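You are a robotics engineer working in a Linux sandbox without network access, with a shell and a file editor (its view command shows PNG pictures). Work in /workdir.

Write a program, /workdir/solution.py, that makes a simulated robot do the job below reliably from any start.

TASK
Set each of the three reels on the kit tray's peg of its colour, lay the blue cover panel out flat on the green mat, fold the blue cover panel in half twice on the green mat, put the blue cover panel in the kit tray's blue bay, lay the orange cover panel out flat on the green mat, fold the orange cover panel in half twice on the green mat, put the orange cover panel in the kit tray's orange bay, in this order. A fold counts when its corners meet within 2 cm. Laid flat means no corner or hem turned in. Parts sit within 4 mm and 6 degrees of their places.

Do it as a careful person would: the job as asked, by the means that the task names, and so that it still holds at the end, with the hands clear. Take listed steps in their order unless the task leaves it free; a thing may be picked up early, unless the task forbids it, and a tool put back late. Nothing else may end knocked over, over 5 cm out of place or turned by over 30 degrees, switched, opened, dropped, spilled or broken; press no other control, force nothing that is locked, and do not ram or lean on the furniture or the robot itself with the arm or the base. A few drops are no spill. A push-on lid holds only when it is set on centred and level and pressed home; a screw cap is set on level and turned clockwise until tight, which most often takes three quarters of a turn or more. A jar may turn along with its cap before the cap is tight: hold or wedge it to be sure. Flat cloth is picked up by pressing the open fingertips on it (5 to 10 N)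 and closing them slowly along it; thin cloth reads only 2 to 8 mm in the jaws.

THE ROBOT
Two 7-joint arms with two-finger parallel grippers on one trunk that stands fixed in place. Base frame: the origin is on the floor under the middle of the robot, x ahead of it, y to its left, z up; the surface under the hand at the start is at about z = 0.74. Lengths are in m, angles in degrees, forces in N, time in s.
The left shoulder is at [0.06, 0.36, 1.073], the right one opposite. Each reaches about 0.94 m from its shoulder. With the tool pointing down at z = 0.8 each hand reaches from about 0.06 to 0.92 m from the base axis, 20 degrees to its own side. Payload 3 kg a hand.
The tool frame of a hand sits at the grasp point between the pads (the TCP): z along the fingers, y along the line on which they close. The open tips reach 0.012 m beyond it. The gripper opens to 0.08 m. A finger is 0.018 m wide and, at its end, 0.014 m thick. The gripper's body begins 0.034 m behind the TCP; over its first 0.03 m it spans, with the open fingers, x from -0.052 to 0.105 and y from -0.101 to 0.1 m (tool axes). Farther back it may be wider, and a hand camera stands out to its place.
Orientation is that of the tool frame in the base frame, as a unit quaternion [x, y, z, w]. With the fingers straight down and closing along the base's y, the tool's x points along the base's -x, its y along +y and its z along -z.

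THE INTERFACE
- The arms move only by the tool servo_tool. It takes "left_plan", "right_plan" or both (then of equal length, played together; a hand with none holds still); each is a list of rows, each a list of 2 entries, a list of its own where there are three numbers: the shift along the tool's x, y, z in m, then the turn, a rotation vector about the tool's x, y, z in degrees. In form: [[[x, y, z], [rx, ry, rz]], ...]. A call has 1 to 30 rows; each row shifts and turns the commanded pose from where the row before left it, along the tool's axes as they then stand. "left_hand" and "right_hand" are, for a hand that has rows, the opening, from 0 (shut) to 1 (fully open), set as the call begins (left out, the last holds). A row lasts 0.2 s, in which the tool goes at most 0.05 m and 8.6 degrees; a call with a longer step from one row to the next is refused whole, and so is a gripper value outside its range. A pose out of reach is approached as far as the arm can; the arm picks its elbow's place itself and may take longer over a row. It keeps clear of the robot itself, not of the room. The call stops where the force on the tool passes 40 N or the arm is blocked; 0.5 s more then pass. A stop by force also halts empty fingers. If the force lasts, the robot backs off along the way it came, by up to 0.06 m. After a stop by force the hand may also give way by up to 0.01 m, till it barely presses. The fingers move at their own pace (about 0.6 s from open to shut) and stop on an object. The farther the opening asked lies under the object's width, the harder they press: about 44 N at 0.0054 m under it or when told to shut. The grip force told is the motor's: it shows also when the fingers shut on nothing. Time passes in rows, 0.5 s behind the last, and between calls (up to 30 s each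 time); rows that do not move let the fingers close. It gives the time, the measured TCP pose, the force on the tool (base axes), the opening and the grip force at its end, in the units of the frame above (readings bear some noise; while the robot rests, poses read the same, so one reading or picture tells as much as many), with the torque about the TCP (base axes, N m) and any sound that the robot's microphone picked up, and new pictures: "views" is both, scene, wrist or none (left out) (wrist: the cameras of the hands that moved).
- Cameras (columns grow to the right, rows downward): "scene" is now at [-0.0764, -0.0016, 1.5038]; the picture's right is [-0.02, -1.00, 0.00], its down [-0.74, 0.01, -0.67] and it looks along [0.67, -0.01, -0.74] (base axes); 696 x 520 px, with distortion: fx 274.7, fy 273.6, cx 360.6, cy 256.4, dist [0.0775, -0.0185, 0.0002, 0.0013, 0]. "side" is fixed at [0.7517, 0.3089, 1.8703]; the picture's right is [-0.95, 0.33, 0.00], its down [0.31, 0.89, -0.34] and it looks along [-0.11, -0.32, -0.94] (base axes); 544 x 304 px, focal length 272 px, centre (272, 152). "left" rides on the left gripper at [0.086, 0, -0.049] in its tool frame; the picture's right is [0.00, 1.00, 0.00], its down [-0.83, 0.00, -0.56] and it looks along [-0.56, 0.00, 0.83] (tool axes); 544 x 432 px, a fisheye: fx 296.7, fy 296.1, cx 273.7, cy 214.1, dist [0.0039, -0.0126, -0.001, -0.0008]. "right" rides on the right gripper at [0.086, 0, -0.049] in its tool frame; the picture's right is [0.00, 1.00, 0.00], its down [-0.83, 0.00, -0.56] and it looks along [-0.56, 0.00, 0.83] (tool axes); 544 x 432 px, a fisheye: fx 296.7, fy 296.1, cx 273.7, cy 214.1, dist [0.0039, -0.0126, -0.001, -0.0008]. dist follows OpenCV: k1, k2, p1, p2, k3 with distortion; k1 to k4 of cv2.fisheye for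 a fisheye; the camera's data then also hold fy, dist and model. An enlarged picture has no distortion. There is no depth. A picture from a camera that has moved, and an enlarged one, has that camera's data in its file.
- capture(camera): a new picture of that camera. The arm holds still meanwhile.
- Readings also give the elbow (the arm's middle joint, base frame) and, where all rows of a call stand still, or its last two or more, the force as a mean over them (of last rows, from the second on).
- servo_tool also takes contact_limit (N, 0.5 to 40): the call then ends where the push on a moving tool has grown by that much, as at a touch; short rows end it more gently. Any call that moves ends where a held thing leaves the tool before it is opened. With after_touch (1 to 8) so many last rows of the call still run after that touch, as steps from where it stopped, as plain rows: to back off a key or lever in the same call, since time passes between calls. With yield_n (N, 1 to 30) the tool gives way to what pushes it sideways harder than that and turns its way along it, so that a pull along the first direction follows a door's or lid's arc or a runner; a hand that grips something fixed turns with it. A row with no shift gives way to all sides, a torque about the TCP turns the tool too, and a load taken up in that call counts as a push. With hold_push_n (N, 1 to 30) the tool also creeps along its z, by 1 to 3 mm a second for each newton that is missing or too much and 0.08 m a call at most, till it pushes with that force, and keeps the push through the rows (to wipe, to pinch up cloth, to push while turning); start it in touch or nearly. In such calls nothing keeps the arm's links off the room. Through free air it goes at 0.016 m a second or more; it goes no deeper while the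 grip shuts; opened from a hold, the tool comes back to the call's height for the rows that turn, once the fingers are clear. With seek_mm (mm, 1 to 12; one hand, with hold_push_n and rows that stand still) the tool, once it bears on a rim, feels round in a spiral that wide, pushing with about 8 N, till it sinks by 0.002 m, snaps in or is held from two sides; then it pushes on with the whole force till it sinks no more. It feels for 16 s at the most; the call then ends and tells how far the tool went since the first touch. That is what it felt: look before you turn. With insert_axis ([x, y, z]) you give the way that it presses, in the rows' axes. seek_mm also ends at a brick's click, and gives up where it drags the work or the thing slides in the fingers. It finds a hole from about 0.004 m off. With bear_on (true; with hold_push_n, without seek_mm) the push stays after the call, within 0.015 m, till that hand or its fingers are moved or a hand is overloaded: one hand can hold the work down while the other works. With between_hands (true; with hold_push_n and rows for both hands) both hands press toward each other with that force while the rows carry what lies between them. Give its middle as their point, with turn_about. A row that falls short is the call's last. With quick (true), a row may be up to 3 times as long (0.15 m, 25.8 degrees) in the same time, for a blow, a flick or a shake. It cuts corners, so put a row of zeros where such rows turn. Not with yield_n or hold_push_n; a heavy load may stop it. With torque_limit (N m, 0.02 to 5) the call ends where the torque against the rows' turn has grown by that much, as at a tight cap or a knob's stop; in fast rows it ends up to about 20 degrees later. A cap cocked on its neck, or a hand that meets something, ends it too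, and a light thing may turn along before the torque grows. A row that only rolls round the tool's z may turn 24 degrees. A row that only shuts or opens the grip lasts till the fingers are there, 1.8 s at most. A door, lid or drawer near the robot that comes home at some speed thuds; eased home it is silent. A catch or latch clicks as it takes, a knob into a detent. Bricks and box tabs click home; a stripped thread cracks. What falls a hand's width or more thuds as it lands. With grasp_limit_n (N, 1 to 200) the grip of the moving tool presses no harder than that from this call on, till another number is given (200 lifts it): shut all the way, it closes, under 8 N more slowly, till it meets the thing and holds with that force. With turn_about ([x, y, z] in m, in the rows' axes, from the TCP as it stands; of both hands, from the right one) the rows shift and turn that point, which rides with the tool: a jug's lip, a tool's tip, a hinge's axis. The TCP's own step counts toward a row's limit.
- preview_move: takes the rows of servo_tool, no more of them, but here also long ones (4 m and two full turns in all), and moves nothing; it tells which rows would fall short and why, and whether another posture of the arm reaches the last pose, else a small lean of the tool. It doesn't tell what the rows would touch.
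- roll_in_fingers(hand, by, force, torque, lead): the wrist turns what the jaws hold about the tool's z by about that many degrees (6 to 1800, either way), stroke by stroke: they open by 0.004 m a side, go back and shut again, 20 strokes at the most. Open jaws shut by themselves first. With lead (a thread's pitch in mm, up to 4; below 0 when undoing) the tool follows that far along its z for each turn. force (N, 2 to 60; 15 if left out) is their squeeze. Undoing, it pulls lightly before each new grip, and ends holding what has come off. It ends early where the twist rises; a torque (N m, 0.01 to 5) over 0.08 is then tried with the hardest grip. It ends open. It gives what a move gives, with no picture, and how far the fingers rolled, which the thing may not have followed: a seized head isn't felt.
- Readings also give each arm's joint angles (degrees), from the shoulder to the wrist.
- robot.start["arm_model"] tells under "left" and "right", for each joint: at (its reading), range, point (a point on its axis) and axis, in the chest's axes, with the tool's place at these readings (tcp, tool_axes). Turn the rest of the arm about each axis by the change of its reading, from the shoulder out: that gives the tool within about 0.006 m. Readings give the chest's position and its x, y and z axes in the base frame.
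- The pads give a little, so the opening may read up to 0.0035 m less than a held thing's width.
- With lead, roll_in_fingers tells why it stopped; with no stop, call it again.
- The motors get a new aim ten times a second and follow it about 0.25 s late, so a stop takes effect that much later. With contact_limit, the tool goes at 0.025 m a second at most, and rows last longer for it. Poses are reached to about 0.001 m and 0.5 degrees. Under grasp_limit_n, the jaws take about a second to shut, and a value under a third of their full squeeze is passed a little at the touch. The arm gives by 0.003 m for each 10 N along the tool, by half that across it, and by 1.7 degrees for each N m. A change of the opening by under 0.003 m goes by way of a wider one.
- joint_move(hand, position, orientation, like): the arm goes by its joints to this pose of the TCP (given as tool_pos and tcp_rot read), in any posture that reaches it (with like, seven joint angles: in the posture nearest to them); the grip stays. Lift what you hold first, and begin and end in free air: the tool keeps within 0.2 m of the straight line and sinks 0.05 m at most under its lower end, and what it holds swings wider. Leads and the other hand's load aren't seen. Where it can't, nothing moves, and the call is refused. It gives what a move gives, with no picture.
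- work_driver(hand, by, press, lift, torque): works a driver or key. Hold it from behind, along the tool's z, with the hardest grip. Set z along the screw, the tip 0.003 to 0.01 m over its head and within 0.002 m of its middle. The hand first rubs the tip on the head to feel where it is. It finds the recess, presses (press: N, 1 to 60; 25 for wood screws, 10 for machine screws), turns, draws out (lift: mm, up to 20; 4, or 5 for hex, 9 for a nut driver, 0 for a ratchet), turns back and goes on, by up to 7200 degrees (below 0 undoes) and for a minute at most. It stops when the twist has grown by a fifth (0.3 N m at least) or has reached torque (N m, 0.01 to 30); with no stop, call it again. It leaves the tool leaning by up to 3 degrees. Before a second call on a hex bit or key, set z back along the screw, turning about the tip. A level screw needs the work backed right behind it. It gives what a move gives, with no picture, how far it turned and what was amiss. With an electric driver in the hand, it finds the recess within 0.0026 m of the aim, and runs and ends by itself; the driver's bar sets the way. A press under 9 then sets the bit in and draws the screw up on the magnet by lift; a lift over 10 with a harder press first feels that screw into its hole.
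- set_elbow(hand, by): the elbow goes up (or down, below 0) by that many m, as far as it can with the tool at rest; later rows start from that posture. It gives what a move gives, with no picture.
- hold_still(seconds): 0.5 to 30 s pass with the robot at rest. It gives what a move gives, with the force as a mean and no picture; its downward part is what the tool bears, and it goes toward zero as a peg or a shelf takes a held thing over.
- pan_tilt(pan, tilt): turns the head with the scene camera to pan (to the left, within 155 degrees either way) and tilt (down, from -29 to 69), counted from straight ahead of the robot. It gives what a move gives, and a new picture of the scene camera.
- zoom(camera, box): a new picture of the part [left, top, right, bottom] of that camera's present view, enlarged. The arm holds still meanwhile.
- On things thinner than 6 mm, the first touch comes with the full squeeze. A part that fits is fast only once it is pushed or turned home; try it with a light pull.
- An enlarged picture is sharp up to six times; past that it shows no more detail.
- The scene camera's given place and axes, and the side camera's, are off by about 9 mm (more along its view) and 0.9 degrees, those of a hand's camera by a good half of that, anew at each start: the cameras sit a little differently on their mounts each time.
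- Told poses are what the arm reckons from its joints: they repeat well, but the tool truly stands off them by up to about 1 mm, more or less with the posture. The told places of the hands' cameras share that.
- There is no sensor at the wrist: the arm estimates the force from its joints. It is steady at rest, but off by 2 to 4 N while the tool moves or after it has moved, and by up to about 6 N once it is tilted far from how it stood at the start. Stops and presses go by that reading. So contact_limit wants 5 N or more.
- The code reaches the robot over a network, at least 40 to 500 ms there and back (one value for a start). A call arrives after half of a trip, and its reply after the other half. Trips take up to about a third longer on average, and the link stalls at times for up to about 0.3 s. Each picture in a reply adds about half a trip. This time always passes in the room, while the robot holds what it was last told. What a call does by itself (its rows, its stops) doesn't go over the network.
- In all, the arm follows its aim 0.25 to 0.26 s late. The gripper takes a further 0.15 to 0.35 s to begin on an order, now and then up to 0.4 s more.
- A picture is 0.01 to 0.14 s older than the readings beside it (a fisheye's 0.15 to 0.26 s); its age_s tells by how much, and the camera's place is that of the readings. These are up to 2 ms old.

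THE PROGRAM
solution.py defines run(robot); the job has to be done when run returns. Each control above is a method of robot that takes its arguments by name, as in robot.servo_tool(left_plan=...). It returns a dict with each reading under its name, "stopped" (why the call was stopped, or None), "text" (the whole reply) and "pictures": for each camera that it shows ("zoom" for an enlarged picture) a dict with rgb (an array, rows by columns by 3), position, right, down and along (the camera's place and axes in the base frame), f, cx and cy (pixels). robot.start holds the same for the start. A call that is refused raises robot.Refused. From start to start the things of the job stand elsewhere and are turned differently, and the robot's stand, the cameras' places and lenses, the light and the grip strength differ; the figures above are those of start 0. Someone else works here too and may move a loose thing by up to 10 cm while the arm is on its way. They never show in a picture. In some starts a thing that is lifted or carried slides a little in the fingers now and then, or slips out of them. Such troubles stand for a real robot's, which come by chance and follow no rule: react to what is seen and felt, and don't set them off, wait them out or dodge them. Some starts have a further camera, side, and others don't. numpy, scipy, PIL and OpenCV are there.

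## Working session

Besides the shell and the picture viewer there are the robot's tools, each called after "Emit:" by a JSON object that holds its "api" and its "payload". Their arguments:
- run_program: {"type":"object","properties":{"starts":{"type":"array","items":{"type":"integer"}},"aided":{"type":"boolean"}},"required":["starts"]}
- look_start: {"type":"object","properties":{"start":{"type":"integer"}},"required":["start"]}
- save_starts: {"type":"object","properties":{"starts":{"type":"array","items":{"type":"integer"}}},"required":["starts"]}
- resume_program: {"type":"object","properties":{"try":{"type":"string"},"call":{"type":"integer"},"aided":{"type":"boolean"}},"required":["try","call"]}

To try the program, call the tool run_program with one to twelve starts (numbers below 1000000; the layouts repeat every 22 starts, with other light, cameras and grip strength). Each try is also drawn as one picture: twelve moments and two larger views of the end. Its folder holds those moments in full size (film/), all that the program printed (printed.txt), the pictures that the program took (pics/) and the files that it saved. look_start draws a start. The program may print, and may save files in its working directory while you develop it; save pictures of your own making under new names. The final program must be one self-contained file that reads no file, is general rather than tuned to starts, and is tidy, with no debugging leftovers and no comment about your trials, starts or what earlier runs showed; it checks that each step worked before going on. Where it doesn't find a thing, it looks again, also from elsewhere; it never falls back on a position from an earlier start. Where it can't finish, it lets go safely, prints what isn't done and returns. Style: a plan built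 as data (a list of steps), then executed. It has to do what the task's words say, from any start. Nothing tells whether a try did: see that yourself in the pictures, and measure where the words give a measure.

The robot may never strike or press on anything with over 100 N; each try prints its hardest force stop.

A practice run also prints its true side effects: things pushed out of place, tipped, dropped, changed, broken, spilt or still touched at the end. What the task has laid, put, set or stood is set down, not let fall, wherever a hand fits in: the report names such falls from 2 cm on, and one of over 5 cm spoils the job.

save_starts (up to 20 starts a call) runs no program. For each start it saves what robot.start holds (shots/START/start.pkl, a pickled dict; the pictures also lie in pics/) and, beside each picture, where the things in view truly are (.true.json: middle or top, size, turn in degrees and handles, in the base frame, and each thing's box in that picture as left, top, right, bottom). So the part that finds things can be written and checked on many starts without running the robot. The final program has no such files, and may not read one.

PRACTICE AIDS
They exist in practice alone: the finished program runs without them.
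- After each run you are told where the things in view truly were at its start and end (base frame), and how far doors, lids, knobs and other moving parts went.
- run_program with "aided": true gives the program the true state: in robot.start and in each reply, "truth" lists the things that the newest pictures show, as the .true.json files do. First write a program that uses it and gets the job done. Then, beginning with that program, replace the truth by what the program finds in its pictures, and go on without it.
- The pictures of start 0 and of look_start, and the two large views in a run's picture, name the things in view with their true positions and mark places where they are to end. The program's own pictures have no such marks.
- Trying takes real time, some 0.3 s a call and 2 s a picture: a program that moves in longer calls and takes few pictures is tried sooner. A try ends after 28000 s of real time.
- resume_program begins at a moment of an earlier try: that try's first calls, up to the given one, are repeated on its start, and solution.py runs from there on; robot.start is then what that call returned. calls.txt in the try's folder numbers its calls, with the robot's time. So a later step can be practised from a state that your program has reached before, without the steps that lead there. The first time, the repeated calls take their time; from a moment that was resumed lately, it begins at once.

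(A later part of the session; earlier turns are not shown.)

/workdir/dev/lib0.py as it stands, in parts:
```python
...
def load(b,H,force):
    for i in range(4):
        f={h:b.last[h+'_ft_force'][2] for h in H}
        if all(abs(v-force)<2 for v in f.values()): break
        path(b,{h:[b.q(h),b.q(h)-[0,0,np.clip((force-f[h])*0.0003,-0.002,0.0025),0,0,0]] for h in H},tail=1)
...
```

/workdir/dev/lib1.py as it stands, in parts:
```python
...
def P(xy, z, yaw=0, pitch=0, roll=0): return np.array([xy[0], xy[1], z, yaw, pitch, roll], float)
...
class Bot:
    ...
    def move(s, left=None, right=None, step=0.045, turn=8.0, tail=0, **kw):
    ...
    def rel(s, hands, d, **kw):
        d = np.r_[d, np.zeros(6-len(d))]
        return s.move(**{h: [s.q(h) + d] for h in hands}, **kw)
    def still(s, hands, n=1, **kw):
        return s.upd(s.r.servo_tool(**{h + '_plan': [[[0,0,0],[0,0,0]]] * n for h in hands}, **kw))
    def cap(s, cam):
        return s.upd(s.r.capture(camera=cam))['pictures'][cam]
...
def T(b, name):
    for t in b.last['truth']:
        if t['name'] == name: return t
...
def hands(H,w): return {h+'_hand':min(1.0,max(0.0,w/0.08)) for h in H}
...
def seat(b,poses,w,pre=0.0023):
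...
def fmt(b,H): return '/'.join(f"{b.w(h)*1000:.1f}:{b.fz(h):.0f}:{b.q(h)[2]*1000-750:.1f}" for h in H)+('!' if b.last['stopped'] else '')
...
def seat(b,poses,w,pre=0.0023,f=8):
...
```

Emit:
{"api": "run_program", "payload": {"starts": [18,40,62,84,106,128,150,172,194,216,238,260], "aided": true}}

```text
start 18: the program ran to its end; ended at 148 s after 88 calls; force stops 0; side effects: none; picture: runs/037_start18/film.png
truly, at the start (base frame, m): kit tray middle [0.573, -0.461, 0.775], turned 93.0 degrees; orange thread reel middle [0.721, -0.237, 0.765], turned -95.0 degrees; blue thread reel middle [0.789, -0.08, 0.765], turned 156.0 degrees; elastic reel middle [0.707, -0.064, 0.757], turned -94.0 degrees; blue cover panel middle [0.401, 0.231, 0.738], its own corners [[0.272, 0.398, 0.693], [0.281, 0.058, 0.713], [0.547, 0.068, 0.742], [0.524, 0.409, 0.741]], 98% lying open; green mat top [0.49, -0.085, 0.742], turned -90.0 degrees; kit tray's blue bay top [0.688, -0.454, 0.744], turned 93.0 degrees; orange cover panel middle [0.664, 0.266, 0.741], its own corners [[0.789, 0.074, 0.74], [0.827, 0.413, 0.74], [0.548, 0.452, 0.741], [0.51, 0.113, 0.743]], 100% lying open; kit tray's orange bay top [0.458, -0.467, 0.744], turned 93.0 degrees
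truly, at the end (base frame, m): kit tray middle [0.561, -0.461, 0.775], turned 93.0 degrees; orange thread reel middle [0.721, -0.237, 0.765], turned -95.0 degrees; blue thread reel middle [0.789, -0.08, 0.765], turned 156.0 degrees; elastic reel middle [0.707, -0.064, 0.757], turned -94.0 degrees; blue cover panel middle [0.703, -0.448, 0.757], its own corners [[0.73, -0.34, 0.746], [0.74, -0.38, 0.744], [0.749, -0.372, 0.77], [0.769, -0.391, 0.766]], 25% lying open; green mat top [0.49, -0.085, 0.742], turned -90.0 degrees; kit tray's blue bay top [0.676, -0.454, 0.744], turned 93.0 degrees; orange cover panel middle [0.753, 0.325, 0.74], its own corners [[0.878, 0.133, 0.74], [0.914, 0.473, 0.74], [0.635, 0.51, 0.741], [0.602, 0.17, 0.744]], 100% lying open; kit tray's orange bay top [0.445, -0.467, 0.744], turned 93.0 degrees
truly, parts that move: top grey cabinet drawer slides from 0 (shut) to 315 (open) mm: 0 at the start, 0 to 0 on the way, 0 at the end; second grey cabinet drawer slides from 0 (shut) to 315 (open) mm: 0 at the start, 0 to 0 on the way, 0 at the end
variant 0
PINCH 54.8:7:6.9/55.1:6:6.5 1.9:6:6.9/1.9:6:6.5 1.9:6:6.9/1.9:6:6.5 elb [0.07, 1.18] [-0.3, 1.23] [33]
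fold1 t75[38] b 345,3,3 351,-5,2 633,-2,2 627,-2,3 top 15 open 0.51 d 10 282 6 282 288 276
SCOOP 55:6 46:5 38:6 27:6 18:6 w=5.1 [50]
scooped[51] b 349,6,2 351,-5,2 629,-16,5 624,-20,19 top 27 open 0.48 d 11 278 15 276 280 273
free[57] @594,7 0,28,0 15,-10,0 -15,-6,8 -2,-12,15 top 37 MAX 42
patted[61] @592,8 3,27,0 23,-14,0 -18,-5,3 -8,-8,8 top 32 MAX 45
nudge [26. 13.] 4N[67] @601,10 -6,24,0 18,-19,0 -11,-2,5 -0,-4,18 top 43 MAX 48
SCOOP 56:8 47:10 38:8 29:8 19:9 w=2.4 [81]
scooped[82] @612,5 -7,29,0 13,-15,0 -8,-2,12 0,-12,17 top 48 MAX 48
held[85] @754,-374 -23,28,2 -3,-6,2 3,1,31 23,-23,26 top 53 MAX 73
in bay[88] @747,-371 -17,31,4 -7,-9,2 2,-1,28 22,-20,24 top 44 MAX 67

start 40: the program ran to its end; ended at 143 s after 88 calls; force stops 0; side effects: none; picture: runs/037_start40/film.png
truly, at the start (base frame, m): kit tray middle [0.573, -0.461, 0.775], turned 93.0 degrees; orange thread reel middle [0.721, -0.237, 0.765], turned -95.0 degrees; blue thread reel middle [0.789, -0.08, 0.765], turned 156.0 degrees; elastic reel middle [0.707, -0.064, 0.757], turned -94.0 degrees; blue cover panel middle [0.401, 0.231, 0.738], its own corners [[0.272, 0.398, 0.693], [0.281, 0.058, 0.713], [0.547, 0.068, 0.742], [0.524, 0.409, 0.741]], 98% lying open; green mat top [0.49, -0.085, 0.742], turned -90.0 degrees; kit tray's blue bay top [0.688, -0.454, 0.744], turned 93.0 degrees; orange cover panel middle [0.664, 0.266, 0.741], its own corners [[0.789, 0.074, 0.74], [0.827, 0.413, 0.74], [0.548, 0.452, 0.741], [0.51, 0.113, 0.743]], 100% lying open; kit tray's orange bay top [0.458, -0.467, 0.744], turned 93.0 degrees
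truly, at the end (base frame, m): kit tray middle [0.561, -0.462, 0.775], turned 93.0 degrees; orange thread reel middle [0.721, -0.237, 0.765], turned -95.0 degrees; blue thread reel middle [0.789, -0.08, 0.765], turned 156.0 degrees; elastic reel middle [0.707, -0.064, 0.757], turned -94.0 degrees; blue cover panel middle [0.696, -0.448, 0.757], its own corners [[0.704, -0.375, 0.756], [0.75, -0.38, 0.744], [0.75, -0.377, 0.744], [0.758, -0.368, 0.753]], 24% lying open; green mat top [0.49, -0.085, 0.742], turned -90.0 degrees; kit tray's blue bay top [0.677, -0.455, 0.744], turned 93.0 degrees; orange cover panel middle [0.754, 0.324, 0.74], its own corners [[0.879, 0.132, 0.74], [0.916, 0.472, 0.74], [0.636, 0.509, 0.741], [0.602, 0.169, 0.742]], 100% lying open; kit tray's orange bay top [0.446, -0.469, 0.744], turned 93.0 degrees
truly, parts that move: top grey cabinet drawer slides from 0 (shut) to 315 (open) mm: 0 at the start, 0 to 0 on the way, 0 at the end; second grey cabinet drawer slides from 0 (shut) to 315 (open) mm: 0 at the start, 0 to 0 on the way, 0 at the end
variant 1
PINCH 55.0:8:6.3/55.0:6:6.5 1.9:10:6.5/1.9:4:6.3 1.8:6:6.5/1.8:4:6.3 elb [0.26, 1.26] [-0.28, 1.24] [33]
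fold1 t72[38] b 345,3,3 353,-2,2 635,-1,2 627,-1,5 top 15 open 0.52 d 9 282 8 282 290 274
SCOOP 45:6 37:6 26:7 20:6 w=2.9 [50]
scooped[51] b 346,3,3 353,-2,2 632,-12,2 622,-11,22 top 26 open 0.49 d 8 279 22 277 286 269
free[57] @607,8 -3,15,1 2,-10,1 2,-4,1 -1,-0,2 top 25 MAX 25
patted[61] @607,7 -3,16,2 2,-9,0 3,-7,1 -1,0,3 top 25 MAX 26
nudge [-1.  7.] 3N[67] @605,10 -1,13,1 4,-12,0 4,-8,1 -7,6,1 top 24 MAX 26
SCOOP 56:10 47:9 37:9 31:9 20:11 w=3.4 [81]
scooped[82] @614,6 -11,17,2 10,-16,0 8,-8,0 -9,8,4 top 34 MAX 39
held[85] @744,-372 -28,-1,14 14,-6,2 13,-3,2 3,9,22 top 46 MAX 44
in bay[88] @740,-375 -36,0,14 10,-5,2 10,-2,2 18,7,11 top 42 MAX 55

start 62: the program ran to its end; ended at 150 s after 94 calls; force stops 1, the hardest at 40 N; side effects: none; picture: runs/037_start62/film.png
truly, at the start (base frame, m): kit tray middle [0.573, -0.461, 0.775], turned 93.0 degrees; orange thread reel middle [0.721, -0.237, 0.765], turned -95.0 degrees; blue thread reel middle [0.789, -0.08, 0.765], turned 156.0 degrees; elastic reel middle [0.707, -0.064, 0.757], turned -94.0 degrees; blue cover panel middle [0.401, 0.231, 0.738], its own corners [[0.272, 0.398, 0.693], [0.281, 0.058, 0.713], [0.547, 0.068, 0.742], [0.524, 0.409, 0.741]], 98% lying open; green mat top [0.49, -0.085, 0.742], turned -90.0 degrees; kit tray's blue bay top [0.688, -0.454, 0.744], turned 93.0 degrees; orange cover panel middle [0.664, 0.266, 0.741], its own corners [[0.789, 0.074, 0.74], [0.827, 0.413, 0.74], [0.548, 0.452, 0.741], [0.51, 0.113, 0.743]], 100% lying open; kit tray's orange bay top [0.458, -0.467, 0.744], turned 93.0 degrees
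truly, at the end (base frame, m): kit tray middle [0.567, -0.461, 0.775], turned 93.0 degrees; orange thread reel middle [0.721, -0.237, 0.765], turned -95.0 degrees; blue thread reel middle [0.789, -0.08, 0.765], turned 156.0 degrees; elastic reel middle [0.707, -0.064, 0.757], turned -94.0 degrees; blue cover panel middle [0.72, -0.449, 0.76], its own corners [[0.752, -0.345, 0.758], [0.678, -0.391, 0.744], [0.764, -0.405, 0.744], [0.768, -0.424, 0.75]], 22% lying open; green mat top [0.49, -0.085, 0.742], turned -90.0 degrees; kit tray's blue bay top [0.682, -0.454, 0.744], turned 93.0 degrees; orange cover panel middle [0.754, 0.325, 0.74], its own corners [[0.877, 0.132, 0.74], [0.917, 0.471, 0.74], [0.638, 0.511, 0.741], [0.6, 0.172, 0.74]], 100% lying open; kit tray's orange bay top [0.452, -0.467, 0.744], turned 93.0 degrees
truly, parts that move: top grey cabinet drawer slides from 0 (shut) to 315 (open) mm: 0 at the start, 0 to 0 on the way, 0 at the end; second grey cabinet drawer slides from 0 (shut) to 315 (open) mm: 0 at the start, 0 to 0 on the way, 0 at the end
variant 2
PINCH 55.1:8:6.8/55.1:6:6.4 1.9:5:6.9/2.3:10:6.8 1.9:6:6.7/1.9:8:6.6 elb [0.06, 1.17] [-0.3, 1.23] [34]
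fold1 t73[39] b 348,2,3 361,-4,2 642,-11,2 629,-5,5 top 18 open 0.51 d 14 281 14 281 294 268
SCOOP 55:6 46:4 37:4 32:5 20:4 w=2.3 [50]
scooped[51] b 353,5,3 361,-4,2 635,-30,2 632,-21,6 top 31 open 0.46 d 12 275 10 280 284 271
pin 7.6 1.8
free[62] @614,-42 -6,25,0 -9,4,1 6,-26,0 9,-2,2 top 41 MAX 52
patted[66] @615,-38 -7,21,0 -9,-1,1 9,-19,0 7,-2,2 top 40 MAX 43
nudge [-16.  20.] 5N[72] @611,-34 -3,17,0 -7,-4,1 7,-16,0 2,3,2 top 38 MAX 34
SCOOP 56:10 47:8 38:10 28:-1! 19:4 w=1.9 [87]
scooped[88] @629,-37 -22,21,0 0,-7,0 13,-16,0 9,2,7 top 35 MAX 51
STOP 90 stopped in row 12 (right hand): the force on the tool passed its limit at 40 N (
held[91] @746,-392 12,46,16 -63,1,3 24,-14,2 28,-32,9 top 60 MAX 97
in bay[94] @740,-391 12,46,16 -62,0,2 24,-14,2 28,-33,8 top 60 MAX 96

start 84: the program ran to its end; ended at 163 s after 94 calls; force stops 1, the hardest at 40 N; side effects: none; picture: runs/037_start84/film.png
truly, at the start (base frame, m): kit tray middle [0.573, -0.461, 0.775], turned 93.0 degrees; orange thread reel middle [0.721, -0.237, 0.765], turned -95.0 degrees; blue thread reel middle [0.789, -0.08, 0.765], turned 156.0 degrees; elastic reel middle [0.707, -0.064, 0.757], turned -94.0 degrees; blue cover panel middle [0.401, 0.231, 0.738], its own corners [[0.272, 0.398, 0.693], [0.281, 0.058, 0.713], [0.547, 0.068, 0.742], [0.524, 0.409, 0.741]], 98% lying open; green mat top [0.49, -0.085, 0.742], turned -90.0 degrees; kit tray's blue bay top [0.688, -0.454, 0.744], turned 93.0 degrees; orange cover panel middle [0.664, 0.266, 0.741], its own corners [[0.789, 0.074, 0.74], [0.827, 0.413, 0.74], [0.548, 0.452, 0.741], [0.51, 0.113, 0.743]], 100% lying open; kit tray's orange bay top [0.458, -0.467, 0.744], turned 93.0 degrees
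truly, at the end (base frame, m): kit tray middle [0.567, -0.461, 0.775], turned 93.0 degrees; orange thread reel middle [0.721, -0.237, 0.765], turned -95.0 degrees; blue thread reel middle [0.789, -0.08, 0.765], turned 156.0 degrees; elastic reel middle [0.707, -0.064, 0.757], turned -94.0 degrees; blue cover panel middle [0.689, -0.45, 0.748], its own corners [[0.751, -0.361, 0.744], [0.745, -0.369, 0.745], [0.755, -0.37, 0.745], [0.749, -0.365, 0.747]], 26% lying open; green mat top [0.49, -0.085, 0.742], turned -90.0 degrees; kit tray's blue bay top [0.683, -0.454, 0.744], turned 93.0 degrees; orange cover panel middle [0.754, 0.324, 0.74], its own corners [[0.878, 0.131, 0.74], [0.917, 0.471, 0.74], [0.638, 0.51, 0.741], [0.601, 0.171, 0.74]], 100% lying open; kit tray's orange bay top [0.452, -0.467, 0.744], turned 93.0 degrees
truly, parts that move: top grey cabinet drawer slides from 0 (shut) to 315 (open) mm: 0 at the start, 0 to 0 on the way, 0 at the end; second grey cabinet drawer slides from 0 (shut) to 315 (open) mm: 0 at the start, 0 to 0 on the way, 0 at the end
variant 3
PINCH 54.9:7:6.4/54.9:7:6.8 1.8:6:6.4/1.8:7:6.9 1.8:6:6.4/1.8:7:6.9 elb [0.07, 1.17] [-0.29, 1.24] [34]
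fold1 t80[39] b 345,3,4 353,-1,3 633,-1,2 626,-1,5 top 15 open 0.52 d 9 280 7 281 288 273
SCOOP 44:6 36:5 29:5 23:5 w=2.7 [50]
scooped[51] b 346,4,4 353,-1,3 633,-10,2 623,-12,20 top 21 open 0.49 d 8 280 20 277 287 270
pin 1.6 0.0
free[62] @603,16 2,8,0 2,-3,1 3,-3,2 -7,-1,3 top 21 MAX 13
patted[66] @602,17 3,7,0 3,-4,1 3,-3,2 -8,0,3 top 21 MAX 13
nudge [6. 3.] 4N[73] @603,18 2,6,0 2,-5,1 2,-3,2 -7,1,3 top 21 MAX 11
SCOOP 55:8 46:10 37:9 32:9 23:9 w=4.5 [87]
scooped[88] @606,18 0,6,0 2,-5,1 3,-2,2 -5,0,4 top 35 MAX 11
STOP 90 stopped in row 12 (right hand): the force on the tool passed its limit at 40 N (
held[91] @754,-367 1,6,2 -4,-2,3 6,-3,3 -1,1,5 top 46 MAX 10
in bay[94] @750,-366 1,5,2 -5,-3,3 5,-4,3 -1,1,5 top 23 MAX 10

start 106: the program ran to its end; ended at 178 s after 88 calls; force stops 1, the hardest at 40 N; side effects: none; picture: runs/037_start106/film.png
truly, at the start (base frame, m): kit tray middle [0.573, -0.461, 0.775], turned 93.0 degrees; orange thread reel middle [0.721, -0.237, 0.765], turned -95.0 degrees; blue thread reel middle [0.789, -0.08, 0.765], turned 156.0 degrees; elastic reel middle [0.707, -0.064, 0.757], turned -94.0 degrees; blue cover panel middle [0.401, 0.231, 0.738], its own corners [[0.272, 0.398, 0.693], [0.281, 0.058, 0.713], [0.547, 0.068, 0.742], [0.524, 0.409, 0.741]], 98% lying open; green mat top [0.49, -0.085, 0.742], turned -90.0 degrees; kit tray's blue bay top [0.688, -0.454, 0.744], turned 93.0 degrees; orange cover panel middle [0.664, 0.266, 0.741], its own corners [[0.789, 0.074, 0.74], [0.827, 0.413, 0.74], [0.548, 0.452, 0.741], [0.51, 0.113, 0.743]], 100% lying open; kit tray's orange bay top [0.458, -0.467, 0.744], turned 93.0 degrees
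truly, at the end (base frame, m): kit tray middle [0.573, -0.461, 0.775], turned 93.0 degrees; orange thread reel middle [0.721, -0.237, 0.765], turned -95.0 degrees; blue thread reel middle [0.789, -0.08, 0.765], turned 156.0 degrees; elastic reel middle [0.707, -0.064, 0.757], turned -94.0 degrees; blue cover panel middle [0.691, -0.453, 0.755], its own corners [[0.746, -0.363, 0.744], [0.77, -0.396, 0.744], [0.753, -0.376, 0.744], [0.76, -0.379, 0.745]], 24% lying open; green mat top [0.49, -0.085, 0.742], turned -90.0 degrees; kit tray's blue bay top [0.688, -0.454, 0.744], turned 93.0 degrees; orange cover panel middle [0.754, 0.326, 0.74], its own corners [[0.877, 0.133, 0.74], [0.917, 0.472, 0.74], [0.638, 0.512, 0.741], [0.599, 0.173, 0.74]], 100% lying open; kit tray's orange bay top [0.458, -0.467, 0.744], turned 93.0 degrees
truly, parts that move: top grey cabinet drawer slides from 0 (shut) to 315 (open) mm: 0 at the start, 0 to 0 on the way, 0 at the end; second grey cabinet drawer slides from 0 (shut) to 315 (open) mm: 0 at the start, 0 to 0 on the way, 0 at the end
variant 4
PINCH 55.1:8:6.7/55.0:6:6.7 2.0:8:6.5/2.0:4:6.7 1.8:7:6.5/2.0:4:6.7 elb [0.07, 1.17] [-0.29, 1.23] [34]
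fold1 t89[39] b 345,2,6 353,-2,2 634,-1,2 627,-1,6 top 16 open 0.52 d 9 281 8 282 289 274
SCOOP 55:9 46:6 37:6 31:6 20:6 w=6.2 [50]
scooped[51] b 350,7,6 353,-3,2 620,-19,29 575,-12,29 top 29 open 0.48 d 11 268 45 226 272 223
free[57] @611,-10 -9,26,0 7,-11,0 -2,-4,0 4,-12,1 top 30 MAX 40
patted[61] @608,-10 -6,26,0 10,-11,0 -5,-2,1 2,-12,2 top 28 MAX 40
nudge [ 3. 14.] 4N[67] @606,-5 -4,21,0 12,-16,0 -5,-4,1 -4,-0,1 top 25 MAX 40
SCOOP 43:7 35:6 26:6 20:7 w=3.2 [81]
scooped[82] @610,-8 -12,26,0 14,-18,0 -1,-4,0 -2,-2,2 top 38 MAX 51
held[85] @759,-380 -13,17,2 11,-16,2 -5,4,2 6,-4,3 top 53 MAX 41
STOP 86 stopped in row 2 (right hand): the force on the tool passed its limit at 40 N (t
in bay[88] @757,-378 -11,16,2 13,-18,2 -4,3,2 3,-1,3 top 44 MAX 41

start 128: the program ran to its end; ended at 141 s after 86 calls; force stops 1, the hardest at 40 N; side effects: none; picture: runs/037_start128/film.png
truly, at the start (base frame, m): kit tray middle [0.573, -0.461, 0.775], turned 93.0 degrees; orange thread reel middle [0.721, -0.237, 0.765], turned -95.0 degrees; blue thread reel middle [0.789, -0.08, 0.765], turned 156.0 degrees; elastic reel middle [0.707, -0.064, 0.757], turned -94.0 degrees; blue cover panel middle [0.401, 0.231, 0.738], its own corners [[0.272, 0.398, 0.693], [0.281, 0.058, 0.713], [0.547, 0.068, 0.742], [0.524, 0.409, 0.741]], 98% lying open; green mat top [0.49, -0.085, 0.742], turned -90.0 degrees; kit tray's blue bay top [0.688, -0.454, 0.744], turned 93.0 degrees; orange cover panel middle [0.664, 0.266, 0.741], its own corners [[0.789, 0.074, 0.74], [0.827, 0.413, 0.74], [0.548, 0.452, 0.741], [0.51, 0.113, 0.743]], 100% lying open; kit tray's orange bay top [0.458, -0.467, 0.744], turned 93.0 degrees
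truly, at the end (base frame, m): kit tray middle [0.573, -0.461, 0.775], turned 93.0 degrees; orange thread reel middle [0.721, -0.237, 0.765], turned -95.0 degrees; blue thread reel middle [0.789, -0.08, 0.765], turned 156.0 degrees; elastic reel middle [0.707, -0.064, 0.757], turned -94.0 degrees; blue cover panel middle [0.553, -0.093, 0.75], its own corners [[0.585, 0.032, 0.742], [0.535, -0.07, 0.742], [0.492, 0.02, 0.742], [0.551, -0.066, 0.748]], 28% lying open; green mat top [0.49, -0.085, 0.742], turned -90.0 degrees; kit tray's blue bay top [0.688, -0.454, 0.744], turned 93.0 degrees; orange cover panel middle [0.754, 0.325, 0.74], its own corners [[0.878, 0.132, 0.74], [0.916, 0.472, 0.74], [0.637, 0.51, 0.741], [0.601, 0.171, 0.742]], 100% lying open; kit tray's orange bay top [0.458, -0.467, 0.744], turned 93.0 degrees
truly, parts that move: top grey cabinet drawer slides from 0 (shut) to 315 (open) mm: 0 at the start, 0 to 0 on the way, 0 at the end; second grey cabinet drawer slides from 0 (shut) to 315 (open) mm: 0 at the start, 0 to 0 on the way, 0 at the end
variant 5
PINCH 54.9:9:6.7/55.1:8:6.5 1.8:7:6.6/1.8:7:6.5 1.8:7:6.6/1.8:8:6.5 elb [0.07, 1.17] [-0.29, 1.24] [33]
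fold1 t73[38] b 345,3,3 352,-3,2 634,0,2 627,-1,5 top 16 open 0.52 d 9 282 7 282 289 275
SCOOP 45:6 37:8 28:7 22:6 w=2.1 [49]
scooped[50] b 348,6,3 352,-3,2 633,-7,2 626,-11,15 top 27 open 0.5 d 9 281 15 278 285 274
free[56] @547,-9 60,38,1 -12,-61,0 -40,59,1 -8,-37,2 top 37 MAX 123
patted[60] @547,-10 60,39,1 -12,-61,0 -40,60,1 -7,-38,2 top 34 MAX 123
nudge [ 47. -22.] 4N[66] @541,-21 44,53,0 -6,-49,0 -49,41,0 10,-45,6 top 34 MAX 114
SCOOP 43:7 36:8 28:8 20:7 w=0.0 [79]
scooped[80] @541,-21 44,53,0 -6,-49,0 -49,41,0 10,-45,6 top 34 MAX 114
STOP 82 stopped in row 12 (right hand): the force on the tool passed its limit at 40 N (
held[83] @541,-21 44,53,0 -6,-49,0 -49,41,0 10,-45,6 top 34 MAX 114
in bay[86] @541,-21 44,53,0 -6,-49,0 -49,41,0 10,-45,6 top 34 MAX 114

start 150: the program ran to its end; ended at 150 s after 92 calls; force stops 1, the hardest at 40 N; side effects: none; picture: runs/037_start150/film.png
truly, at the start (base frame, m): kit tray middle [0.573, -0.46, 0.775], turned 93.0 degrees; orange thread reel middle [0.721, -0.237, 0.765], turned -95.0 degrees; blue thread reel middle [0.789, -0.08, 0.765], turned 156.0 degrees; elastic reel middle [0.707, -0.064, 0.757], turned -94.0 degrees; blue cover panel middle [0.401, 0.231, 0.738], its own corners [[0.272, 0.398, 0.693], [0.281, 0.058, 0.713], [0.547, 0.069, 0.742], [0.524, 0.409, 0.741]], 98% lying open; green mat top [0.49, -0.085, 0.742], turned -90.0 degrees; kit tray's blue bay top [0.689, -0.454, 0.744], turned 93.0 degrees; orange cover panel middle [0.664, 0.266, 0.741], its own corners [[0.789, 0.074, 0.74], [0.827, 0.413, 0.74], [0.547, 0.452, 0.741], [0.51, 0.113, 0.743]], 100% lying open; kit tray's orange bay top [0.458, -0.467, 0.744], turned 93.0 degrees
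truly, at the end (base frame, m): kit tray middle [0.573, -0.46, 0.775], turned 93.0 degrees; orange thread reel middle [0.721, -0.237, 0.765], turned -95.0 degrees; blue thread reel middle [0.789, -0.08, 0.765], turned 156.0 degrees; elastic reel middle [0.707, -0.064, 0.757], turned -94.0 degrees; blue cover panel middle [0.706, -0.438, 0.757], its own corners [[0.746, -0.369, 0.744], [0.786, -0.384, 0.757], [0.765, -0.383, 0.766], [0.762, -0.364, 0.767]], 21% lying open; green mat top [0.49, -0.085, 0.742], turned -90.0 degrees; kit tray's blue bay top [0.689, -0.454, 0.744], turned 93.0 degrees; orange cover panel middle [0.754, 0.325, 0.74], its own corners [[0.877, 0.132, 0.74], [0.917, 0.471, 0.74], [0.638, 0.511, 0.741], [0.6, 0.172, 0.742]], 100% lying open; kit tray's orange bay top [0.458, -0.467, 0.744], turned 93.0 degrees
truly, parts that move: top grey cabinet drawer slides from 0 (shut) to 315 (open) mm: 0 at the start, 0 to 0 on the way, 0 at the end; second grey cabinet drawer slides from 0 (shut) to 315 (open) mm: 0 at the start, 0 to 0 on the way, 0 at the end
variant 6
PINCH 55.0:8:6.3/55.0:7:7.0 2.0:6:6.3/2.0:5:7.0 2.0:6:6.3/2.0:4:7.0 elb [0.07, 1.17] [-0.29, 1.24] [34]
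fold1 t75[39] b 346,3,7 353,-1,4 635,-1,2 628,-1,4 top 16 open 0.52 d 8 282 7 282 289 275
SCOOP 55:7 47:5 35:7 27:6 20:6 w=3.5 [50]
scooped[51] b 348,6,6 353,-1,3 630,-15,2 621,-16,20 top 26 open 0.48 d 9 277 20 274 282 268
pin 3.6 3.9
free[62] @626,-13 4,16,0 21,-9,0 -13,-4,1 -12,-4,2 top 53 MAX 34
patted[66] @621,-11 7,17,0 23,-6,0 -16,-6,2 -15,-4,2 top 50 MAX 39
nudge [31. 10.] 4N[72] @627,-7 1,13,0 20,-9,0 -17,-7,2 -3,4,5 top 57 MAX 37
SCOOP 43:10 35:13 28:14 23:11 w=7.8 [85]
scooped[86] @624,-7 3,14,0 22,-8,0 -21,-2,1 -2,-3,2 top 41 MAX 43
STOP 88 stopped in row 12 (right hand): the force on the tool passed its limit at 40 N (
held[89] @766,-375 -20,6,2 21,-9,14 0,-8,24 -1,10,26 top 45 MAX 45
in bay[92] @765,-375 -19,6,2 21,-9,15 0,-8,24 -3,11,25 top 44 MAX 45

start 172: the program ran to its end; ended at 163 s after 90 calls; force stops 0; side effects: none; picture: runs/037_start172/film.png
truly, at the start (base frame, m): kit tray middle [0.573, -0.461, 0.775], turned 93.0 degrees; orange thread reel middle [0.721, -0.237, 0.765], turned -95.0 degrees; blue thread reel middle [0.789, -0.08, 0.765], turned 156.0 degrees; elastic reel middle [0.707, -0.064, 0.757], turned -94.0 degrees; blue cover panel middle [0.401, 0.231, 0.738], its own corners [[0.272, 0.398, 0.693], [0.281, 0.058, 0.713], [0.547, 0.068, 0.742], [0.524, 0.409, 0.741]], 98% lying open; green mat top [0.49, -0.085, 0.742], turned -90.0 degrees; kit tray's blue bay top [0.688, -0.454, 0.744], turned 93.0 degrees; orange cover panel middle [0.664, 0.266, 0.741], its own corners [[0.789, 0.074, 0.74], [0.827, 0.413, 0.74], [0.548, 0.452, 0.741], [0.51, 0.113, 0.743]], 100% lying open; kit tray's orange bay top [0.458, -0.467, 0.744], turned 93.0 degrees
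truly, at the end (base frame, m): kit tray middle [0.573, -0.461, 0.775], turned 93.0 degrees; orange thread reel middle [0.721, -0.237, 0.765], turned -95.0 degrees; blue thread reel middle [0.789, -0.08, 0.765], turned 156.0 degrees; elastic reel middle [0.707, -0.064, 0.757], turned -94.0 degrees; blue cover panel middle [0.693, -0.443, 0.753], its own corners [[0.756, -0.36, 0.745], [0.763, -0.396, 0.75], [0.765, -0.382, 0.746], [0.746, -0.349, 0.751]], 26% lying open; green mat top [0.49, -0.085, 0.742], turned -90.0 degrees; kit tray's blue bay top [0.688, -0.454, 0.744], turned 93.0 degrees; orange cover panel middle [0.754, 0.326, 0.74], its own corners [[0.878, 0.133, 0.74], [0.916, 0.473, 0.74], [0.637, 0.511, 0.741], [0.601, 0.172, 0.742]], 100% lying open; kit tray's orange bay top [0.458, -0.467, 0.744], turned 93.0 degrees
truly, parts that move: top grey cabinet drawer slides from 0 (shut) to 315 (open) mm: 0 at the start, 0 to 0 on the way, 0 at the end; second grey cabinet drawer slides from 0 (shut) to 315 (open) mm: 0 at the start, 0 to 0 on the way, 0 at the end
variant 7
PINCH 55.0:7:6.4/54.8:8:6.8 2.0:6:6.5/2.0:6:6.8 1.8:6:6.5/1.8:6:6.8 elb [0.07, 1.17] [-0.29, 1.24] [32]
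fold1 t78[37] b 352,2,4 363,-3,3 645,-16,2 633,-14,3 top 24 open 0.5 d 12 282 12 281 293 270
SCOOP 44:8 36:6 26:5 20:6 w=2.2 [48]
scooped[49] b 353,2,4 363,-3,3 640,-29,7 628,-16,18 top 35 open 0.47 d 11 278 20 275 288 265
pin 1.2 -0.7
free[60] @612,-33 -6,22,0 -12,-3,1 16,-22,6 1,3,7 top 45 MAX 50
patted[64] @612,-32 -6,21,0 -12,-4,1 16,-21,0 0,3,3 top 45 MAX 47
nudge [-17.  18.] 2N[71] @598,-20 8,8,0 1,-16,1 7,-12,1 -17,18,1 top 42 MAX 38
SCOOP 43:9 34:10 28:9 23:8 w=3.7 [84]
scooped[85] @604,-20 3,11,0 4,-18,1 10,-12,0 -17,20,0 top 42 MAX 43
held[88] @757,-373 -1,13,3 6,-23,8 0,-11,2 -7,22,11 top 52 MAX 47
SHORT right [ 0.642 -0.458  0.853 93.811  0.329  0.151] [ 0.65  -0.457  0.863 93.802  0.416 -2.122] ["right joints allow a turn about the tool's z of: [260.0, -140.0]"]

start 194: the program ran to its end; ended at 158 s after 89 calls; force stops 0; side effects: none; picture: runs/037_start194/film.png
truly, at the start (base frame, m): kit tray middle [0.573, -0.46, 0.775], turned 93.0 degrees; orange thread reel middle [0.721, -0.237, 0.765], turned -95.0 degrees; blue thread reel middle [0.789, -0.08, 0.765], turned 156.0 degrees; elastic reel middle [0.707, -0.064, 0.757], turned -94.0 degrees; blue cover panel middle [0.401, 0.231, 0.738], its own corners [[0.272, 0.398, 0.693], [0.281, 0.058, 0.713], [0.547, 0.069, 0.742], [0.524, 0.409, 0.741]], 98% lying open; green mat top [0.49, -0.085, 0.742], turned -90.0 degrees; kit tray's blue bay top [0.689, -0.454, 0.744], turned 93.0 degrees; orange cover panel middle [0.664, 0.266, 0.741], its own corners [[0.789, 0.074, 0.74], [0.827, 0.413, 0.74], [0.547, 0.452, 0.741], [0.51, 0.113, 0.743]], 100% lying open; kit tray's orange bay top [0.458, -0.467, 0.744], turned 93.0 degrees
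truly, at the end (base frame, m): kit tray middle [0.573, -0.46, 0.775], turned 93.0 degrees; orange thread reel middle [0.721, -0.237, 0.765], turned -95.0 degrees; blue thread reel middle [0.789, -0.08, 0.765], turned 156.0 degrees; elastic reel middle [0.707, -0.064, 0.757], turned -94.0 degrees; blue cover panel middle [0.695, -0.446, 0.755], its own corners [[0.685, -0.356, 0.744], [0.763, -0.358, 0.744], [0.739, -0.366, 0.751], [0.728, -0.36, 0.757]], 29% lying open; green mat top [0.49, -0.085, 0.742], turned -90.0 degrees; kit tray's blue bay top [0.689, -0.454, 0.744], turned 93.0 degrees; orange cover panel middle [0.754, 0.325, 0.74], its own corners [[0.878, 0.132, 0.74], [0.916, 0.472, 0.74], [0.636, 0.51, 0.741], [0.602, 0.17, 0.741]], 100% lying open; kit tray's orange bay top [0.458, -0.467, 0.744], turned 93.0 degrees
truly, parts that move: top grey cabinet drawer slides from 0 (shut) to 315 (open) mm: 0 at the start, 0 to 0 on the way, 0 at the end; second grey cabinet drawer slides from 0 (shut) to 315 (open) mm: 0 at the start, 0 to 0 on the way, 0 at the end
variant 8
PINCH 55.2:7:6.4/55.0:6:6.8 1.8:5:6.5/1.8:3:6.9 1.6:16:6.7/1.8:6:6.9 elb [0.25, 1.26] [-0.29, 1.24] [33]
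fold1 t77[38] b 344,1,3 351,-6,2 633,-1,2 626,-2,6 top 16 open 0.51 d 9 282 8 282 289 275
SCOOP 55:7 47:4 38:4 32:6 18:5 w=3.6 [50]
scooped[51] b 347,4,2 351,-6,2 629,-15,2 625,-18,11 top 23 open 0.48 d 10 278 10 279 282 274
free[57] @613,20 -7,12,0 26,-7,0 -9,-3,1 -10,-3,3 top 44 MAX 38
patted[61] @609,23 -3,9,0 29,-9,0 -10,-2,1 -16,3,4 top 36 MAX 47
nudge [26. -1.] 3N[67] @616,24 -11,9,0 23,-9,0 -7,-2,1 -6,1,3 top 28 MAX 38
SCOOP 55:11 46:8 38:9 28:9 20:9 w=2.2 [82]
scooped[83] @610,25 -4,8,0 26,-7,0 -10,-2,2 -12,2,4 top 27 MAX 39
held[86] @728,-361 -43,5,2 35,3,2 10,-7,9 -1,-1,15 top 35 MAX 78
in bay[89] @729,-360 -44,4,2 34,2,2 10,-6,9 -1,0,15 top 35 MAX 78

start 216: the program ran to its end; ended at 138 s after 86 calls; force stops 0; side effects: none; picture: runs/037_start216/film.png
truly, at the start (base frame, m): kit tray middle [0.573, -0.461, 0.775], turned 93.0 degrees; orange thread reel middle [0.721, -0.237, 0.765], turned -95.0 degrees; blue thread reel middle [0.789, -0.08, 0.765], turned 156.0 degrees; elastic reel middle [0.707, -0.064, 0.757], turned -94.0 degrees; blue cover panel middle [0.401, 0.231, 0.738], its own corners [[0.272, 0.398, 0.693], [0.281, 0.058, 0.713], [0.547, 0.068, 0.742], [0.524, 0.409, 0.741]], 98% lying open; green mat top [0.49, -0.085, 0.742], turned -90.0 degrees; kit tray's blue bay top [0.688, -0.454, 0.744], turned 93.0 degrees; orange cover panel middle [0.664, 0.266, 0.741], its own corners [[0.789, 0.074, 0.74], [0.827, 0.413, 0.74], [0.548, 0.452, 0.741], [0.51, 0.113, 0.743]], 100% lying open; kit tray's orange bay top [0.458, -0.467, 0.744], turned 93.0 degrees
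truly, at the end (base frame, m): kit tray middle [0.573, -0.461, 0.775], turned 93.0 degrees; orange thread reel middle [0.721, -0.237, 0.765], turned -95.0 degrees; blue thread reel middle [0.789, -0.08, 0.765], turned 156.0 degrees; elastic reel middle [0.707, -0.064, 0.757], turned -94.0 degrees; blue cover panel middle [0.544, -0.082, 0.751], its own corners [[0.597, 0.049, 0.742], [0.628, -0.111, 0.743], [0.58, -0.029, 0.743], [0.606, -0.056, 0.745]], 29% lying open; green mat top [0.49, -0.085, 0.742], turned -90.0 degrees; kit tray's blue bay top [0.688, -0.454, 0.744], turned 93.0 degrees; orange cover panel middle [0.753, 0.325, 0.74], its own corners [[0.878, 0.133, 0.74], [0.915, 0.472, 0.74], [0.635, 0.51, 0.741], [0.601, 0.171, 0.742]], 100% lying open; kit tray's orange bay top [0.458, -0.467, 0.744], turned 93.0 degrees
truly, parts that move: top grey cabinet drawer slides from 0 (shut) to 315 (open) mm: 0 at the start, 0 to 0 on the way, 0 at the end; second grey cabinet drawer slides from 0 (shut) to 315 (open) mm: 0 at the start, 0 to 0 on the way, 0 at the end
variant 9
PINCH 55.1:8:6.5/55.1:6:6.0 1.9:6:6.2/1.9:4:6.1 1.9:6:6.2/1.9:3:6.0 elb [0.07, 1.17] [-0.3, 1.23] [32]
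fold1 t69[37] b 345,2,3 353,-3,2 634,-1,2 627,-2,4 top 15 open 0.52 d 9 281 7 282 289 274
SCOOP 45:6 36:3 29:6 23:5 w=2.2 [47]
scooped[48] b 349,6,3 353,-3,2 626,-25,5 622,-21,30 top 30 open 0.48 d 9 273 25 275 278 271
free[54] @599,-42 -2,91,0 27,-72,0 -24,4,13 -0,-24,9 top 39 MAX 166
patted[58] @599,-43 -2,92,0 27,-71,0 -23,4,12 -1,-24,6 top 36 MAX 166
nudge [24. 21.] 6N[64] @603,-37 -6,86,0 25,-74,1 -22,7,1 3,-18,3 top 33 MAX 163
SCOOP 56:6 47:8 38:6 29:7 20:8 w=0.0 [79]
scooped[80] @603,-36 -6,85,0 25,-75,1 -22,7,1 3,-19,3 top 32 MAX 163
held[83] @603,-37 -6,86,0 25,-74,1 -23,8,1 3,-19,3 top 33 MAX 163
in bay[86] @603,-37 -6,86,0 25,-74,1 -23,8,1 3,-19,3 top 33 MAX 163

start 238: the program ran to its end; ended at 149 s after 94 calls; force stops 0; side effects: none; picture: runs/037_start238/film.png
truly, at the start (base frame, m): kit tray middle [0.573, -0.461, 0.775], turned 93.0 degrees; orange thread reel middle [0.721, -0.237, 0.765], turned -95.0 degrees; blue thread reel middle [0.789, -0.08, 0.765], turned 156.0 degrees; elastic reel middle [0.707, -0.064, 0.757], turned -94.0 degrees; blue cover panel middle [0.401, 0.231, 0.738], its own corners [[0.272, 0.398, 0.693], [0.281, 0.058, 0.713], [0.547, 0.068, 0.742], [0.524, 0.409, 0.741]], 98% lying open; green mat top [0.49, -0.085, 0.742], turned -90.0 degrees; kit tray's blue bay top [0.688, -0.454, 0.744], turned 93.0 degrees; orange cover panel middle [0.664, 0.266, 0.741], its own corners [[0.789, 0.074, 0.74], [0.827, 0.413, 0.74], [0.548, 0.452, 0.741], [0.51, 0.113, 0.743]], 100% lying open; kit tray's orange bay top [0.458, -0.467, 0.744], turned 93.0 degrees
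truly, at the end (base frame, m): kit tray middle [0.573, -0.461, 0.775], turned 93.0 degrees; orange thread reel middle [0.721, -0.237, 0.765], turned -95.0 degrees; blue thread reel middle [0.789, -0.08, 0.765], turned 156.0 degrees; elastic reel middle [0.707, -0.064, 0.757], turned -94.0 degrees; blue cover panel middle [0.684, -0.448, 0.75], its own corners [[0.73, -0.38, 0.744], [0.742, -0.368, 0.754], [0.743, -0.374, 0.759], [0.732, -0.36, 0.762]], 25% lying open; green mat top [0.49, -0.085, 0.742], turned -90.0 degrees; kit tray's blue bay top [0.688, -0.454, 0.744], turned 93.0 degrees; orange cover panel middle [0.754, 0.326, 0.74], its own corners [[0.877, 0.133, 0.74], [0.917, 0.472, 0.74], [0.638, 0.512, 0.741], [0.599, 0.174, 0.74]], 100% lying open; kit tray's orange bay top [0.458, -0.467, 0.744], turned 93.0 degrees
truly, parts that move: top grey cabinet drawer slides from 0 (shut) to 315 (open) mm: 0 at the start, 0 to 0 on the way, 0 at the end; second grey cabinet drawer slides from 0 (shut) to 315 (open) mm: 0 at the start, 0 to 0 on the way, 0 at the end
variant 10
PINCH 55.0:7:6.4/55.2:6:6.7 1.8:5:6.6/1.8:5:6.6 1.8:6:6.6/1.8:6:6.7 elb [0.07, 1.17] [-0.3, 1.23] [34]
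fold1 t73[39] b 346,5,3 353,0,2 635,-2,2 628,-2,5 top 16 open 0.52 d 8 282 7 282 289 275
SCOOP 55:6 48:4 36:6 28:6 18:5 w=2.3 [51]
scooped[52] b 352,10,3 353,0,2 617,-14,27 607,-25,32 top 32 open 0.47 d 10 265 15 259 267 256
pin 2.3 0.0
free[63] @609,-2 -4,17,0 4,-1,0 4,-7,2 -4,-8,4 top 30 MAX 25
patted[67] @607,1 -2,14,0 6,-6,0 2,-6,1 -7,-1,4 top 23 MAX 21
nudge [4. 8.] 3N[73] @606,5 -1,10,0 7,-9,0 3,-7,1 -9,5,3 top 19 MAX 21
SCOOP 55:6 44:2 37:8 28:7 19:8 w=5.1 [87]
scooped[88] @605,6 -0,10,0 8,-8,0 2,-8,1 -8,7,3 top 28 MAX 22
held[91] @739,-370 -9,-10,2 6,4,11 6,-3,16 -3,10,20 top 36 MAX 28
in bay[94] @737,-370 -7,-10,2 5,2,12 6,-4,17 -5,10,20 top 31 MAX 27

start 260: the program ran to its end; ended at 178 s after 92 calls; force stops 0; side effects: none; picture: runs/037_start260/film.png
truly, at the start (base frame, m): kit tray middle [0.573, -0.461, 0.775], turned 93.0 degrees; orange thread reel middle [0.721, -0.237, 0.765], turned -95.0 degrees; blue thread reel middle [0.789, -0.08, 0.765], turned 156.0 degrees; elastic reel middle [0.707, -0.064, 0.757], turned -94.0 degrees; blue cover panel middle [0.401, 0.231, 0.738], its own corners [[0.272, 0.398, 0.693], [0.281, 0.058, 0.713], [0.547, 0.068, 0.742], [0.524, 0.409, 0.741]], 98% lying open; green mat top [0.49, -0.085, 0.742], turned -90.0 degrees; kit tray's blue bay top [0.688, -0.454, 0.744], turned 93.0 degrees; orange cover panel middle [0.664, 0.266, 0.741], its own corners [[0.789, 0.074, 0.74], [0.827, 0.413, 0.74], [0.548, 0.452, 0.741], [0.51, 0.113, 0.743]], 100% lying open; kit tray's orange bay top [0.458, -0.467, 0.744], turned 93.0 degrees
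truly, at the end (base frame, m): kit tray middle [0.573, -0.461, 0.775], turned 93.0 degrees; orange thread reel middle [0.721, -0.237, 0.765], turned -95.0 degrees; blue thread reel middle [0.789, -0.08, 0.765], turned 156.0 degrees; elastic reel middle [0.707, -0.064, 0.757], turned -94.0 degrees; blue cover panel middle [0.678, -0.454, 0.754], its own corners [[0.687, -0.363, 0.744], [0.703, -0.368, 0.746], [0.731, -0.37, 0.744], [0.718, -0.36, 0.757]], 25% lying open; green mat top [0.49, -0.085, 0.742], turned -90.0 degrees; kit tray's blue bay top [0.688, -0.454, 0.744], turned 93.0 degrees; orange cover panel middle [0.753, 0.326, 0.74], its own corners [[0.876, 0.132, 0.74], [0.917, 0.471, 0.74], [0.638, 0.512, 0.741], [0.598, 0.174, 0.74]], 100% lying open; kit tray's orange bay top [0.458, -0.467, 0.744], turned 93.0 degrees
truly, parts that move: top grey cabinet drawer slides from 0 (shut) to 315 (open) mm: 0 at the start, 0 to 0 on the way, 0 at the end; second grey cabinet drawer slides from 0 (shut) to 315 (open) mm: 0 at the start, 0 to 0 on the way, 0 at the end
variant 11
PINCH 55.1:6:6.3/55.1:8:6.2 2.1:8:6.3/2.1:6:6.2 1.8:7:6.3/1.8:7:6.2 elb [0.07, 1.17] [-0.29, 1.23] [34]
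fold1 t84[39] b 343,-1,3 352,-5,2 633,-3,2 625,-2,4 top 14 open 0.52 d 9 281 8 282 290 273
SCOOP 44:6 36:2 28:4 23:3 w=3.1 [49]
scooped[50] b 344,-1,3 352,-5,2 628,-11,2 619,-11,25 top 25 open 0.49 d 9 276 24 276 284 268
pin 2.9 -0.4
free[61] @602,18 1,9,0 3,-7,1 2,-3,1 -6,1,7 top 24 MAX 16
patted[65] @601,19 2,8,0 4,-8,1 1,-4,1 -8,3,6 top 24 MAX 17
nudge [7. 1.] 4N[71] @601,20 2,7,0 4,-9,1 1,-3,1 -8,5,5 top 22 MAX 19
SCOOP 55:7 46:7 37:6 32:7 23:9 w=2.6 [85]
scooped[86] @598,22 4,5,0 7,-8,1 0,-1,1 -11,5,3 top 26 MAX 22
held[89] @709,-366 -22,3,3 -8,-3,2 17,-2,2 14,2,18 top 48 MAX 39
in bay[92] @710,-365 -23,2,2 -7,-3,4 21,-5,2 8,5,15 top 42 MAX 45
```

```bash
cd /workdir
python3 - <<'EOF'
import json,numpy as np,cv2
for s in range(22):
    d=json.load(open(f'shots/{s}/pics/000_scene.true.json'))['things']; g={t['name']:t for t in d}
    M={}
    for n in ('blue cover panel','orange cover panel'):
        C=np.array(g[n]['own_corners'])[:,:2]; m=np.zeros((1200,1400),np.uint8); cv2.fillPoly(m,[np.int32((C[:,::-1]+[0.5,0])*1000)],1); M[n]=m
    o=M['blue cover panel']&M['orange cover panel']; mat=g['green mat']['top']; o[:,:int((mat[1]+0.195+0.5)*1000)]=0
    dt=cv2.distanceTransform(o,cv2.DIST_L2,5); i=np.unravel_index(dt.argmax(),dt.shape)
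    print(s,mat[:2],o.sum()//100,round(float(dt.max())),i[0]/1000,round(i[1]/1000-0.5,3), 'blue',g['blue cover panel']['centre'],'or',g['orange cover panel']['centre'][:2])
EOF
```

```text
0 [0.59, 0.015] 13 10 0.654 0.48 blue [0.517, 0.331, 0.74] or [0.797, 0.333]
1 [0.44, -0.135] 126 33 0.458 0.315 blue [0.36, 0.196, 0.739] or [0.593, 0.208]
2 [0.44, 0.065] 78 19 0.465 0.508 blue [0.36, 0.404, 0.739] or [0.611, 0.384]
3 [0.54, -0.035] 133 35 0.56 0.374 blue [0.46, 0.274, 0.739] or [0.687, 0.26]
4 [0.49, 0.015] 17 15 0.534 0.25 blue [0.405, 0.334, 0.739] or [0.693, 0.365]
5 [0.54, -0.035] 41 21 0.595 0.192 blue [0.472, 0.314, 0.74] or [0.741, 0.312]
6 [0.44, -0.035] 51 25 0.496 0.184 blue [0.361, 0.309, 0.739] or [0.625, 0.292]
7 [0.44, -0.035] 72 20 0.471 0.393 blue [0.362, 0.304, 0.74] or [0.615, 0.27]
8 [0.54, -0.035] 16 9 0.6 0.168 blue [0.476, 0.296, 0.741] or [0.737, 0.227]
9 [0.49, 0.015] 31 17 0.53 0.25 blue [0.421, 0.371, 0.74] or [0.69, 0.361]
10 [0.59, -0.085] 69 17 0.618 0.352 blue [0.507, 0.22, 0.739] or [0.757, 0.22]
11 [0.49, 0.015] 102 36 0.526 0.431 blue [0.424, 0.368, 0.74] or [0.666, 0.338]
12 [0.49, -0.085] 141 31 0.54 0.157 blue [0.434, 0.261, 0.741] or [0.663, 0.282]
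13 [0.49, 0.015] 4 6 0.537 0.424 blue [0.406, 0.372, 0.739] or [0.696, 0.285]
14 [0.49, 0.015] 24 14 0.544 0.488 blue [0.42, 0.364, 0.74] or [0.695, 0.357]
15 [0.49, 0.015] 111 24 0.555 0.246 blue [0.415, 0.367, 0.739] or [0.656, 0.342]
16 [0.49, 0.015] 131 33 0.531 0.248 blue [0.42, 0.382, 0.74] or [0.637, 0.272]
17 [0.49, 0.015] 115 34 0.523 0.243 blue [0.406, 0.358, 0.739] or [0.642, 0.355]
18 [0.49, -0.085] 34 16 0.527 0.126 blue [0.401, 0.231, 0.738] or [0.664, 0.266]
19 [0.54, -0.035] 134 22 0.569 0.467 blue [0.473, 0.31, 0.74] or [0.703, 0.349]
20 [0.59, 0.015] 14 14 0.629 0.433 blue [0.505, 0.322, 0.739] or [0.8, 0.329]
21 [0.49, 0.015] 34 24 0.549 0.233 blue [0.412, 0.35, 0.739] or [0.685, 0.273]
```

```bash
cd /workdir; cat > dev/e12.py <<'EOF'
def run(robot):
    b = Bot(robot); mat=np.array(T(b,'green mat')['top'][:2]); h='left'
    p0={0.54:[0.56,0.374],0.49:[0.526,0.431]}[round(mat[0],2)]
    for k,(f,lim,w) in enumerate([(8,12,0.055),(3,12,0.055),(16,30,0.055),(28,60,0.055),(8,200,0.075)]):
        p=np.array(p0)-[0,0.03*k]
        seat(b,{h:P(p,0.7539,0)},w,f=f); log=[fmt(b,[h])]
        b.still([h],1,grasp_limit_n=lim,**hands([h],0)); log.append(fmt(b,[h]))
        b.still([h],2,grasp_limit_n=200,**hands([h],0)); log.append(fmt(b,[h]))
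        b.rel([h],[0,0,0.02]); b.cap(h)
        print(f,lim,w,*log,'tops',[round(T(b,n+' cover panel')['top_z']*1000-740) for n in ('blue','orange')])
        b.move(left=[P(p,0.757,0)],step=0.01); b.move(left=[P(p,0.753,0)],step=0.002); b.still([h],4,**hands([h],0.075)); b.rel([h],[0,0,0.03])
EOF
cat dev/lib1.py dev/e12.py > solution.py
```

```text
(no output)
```

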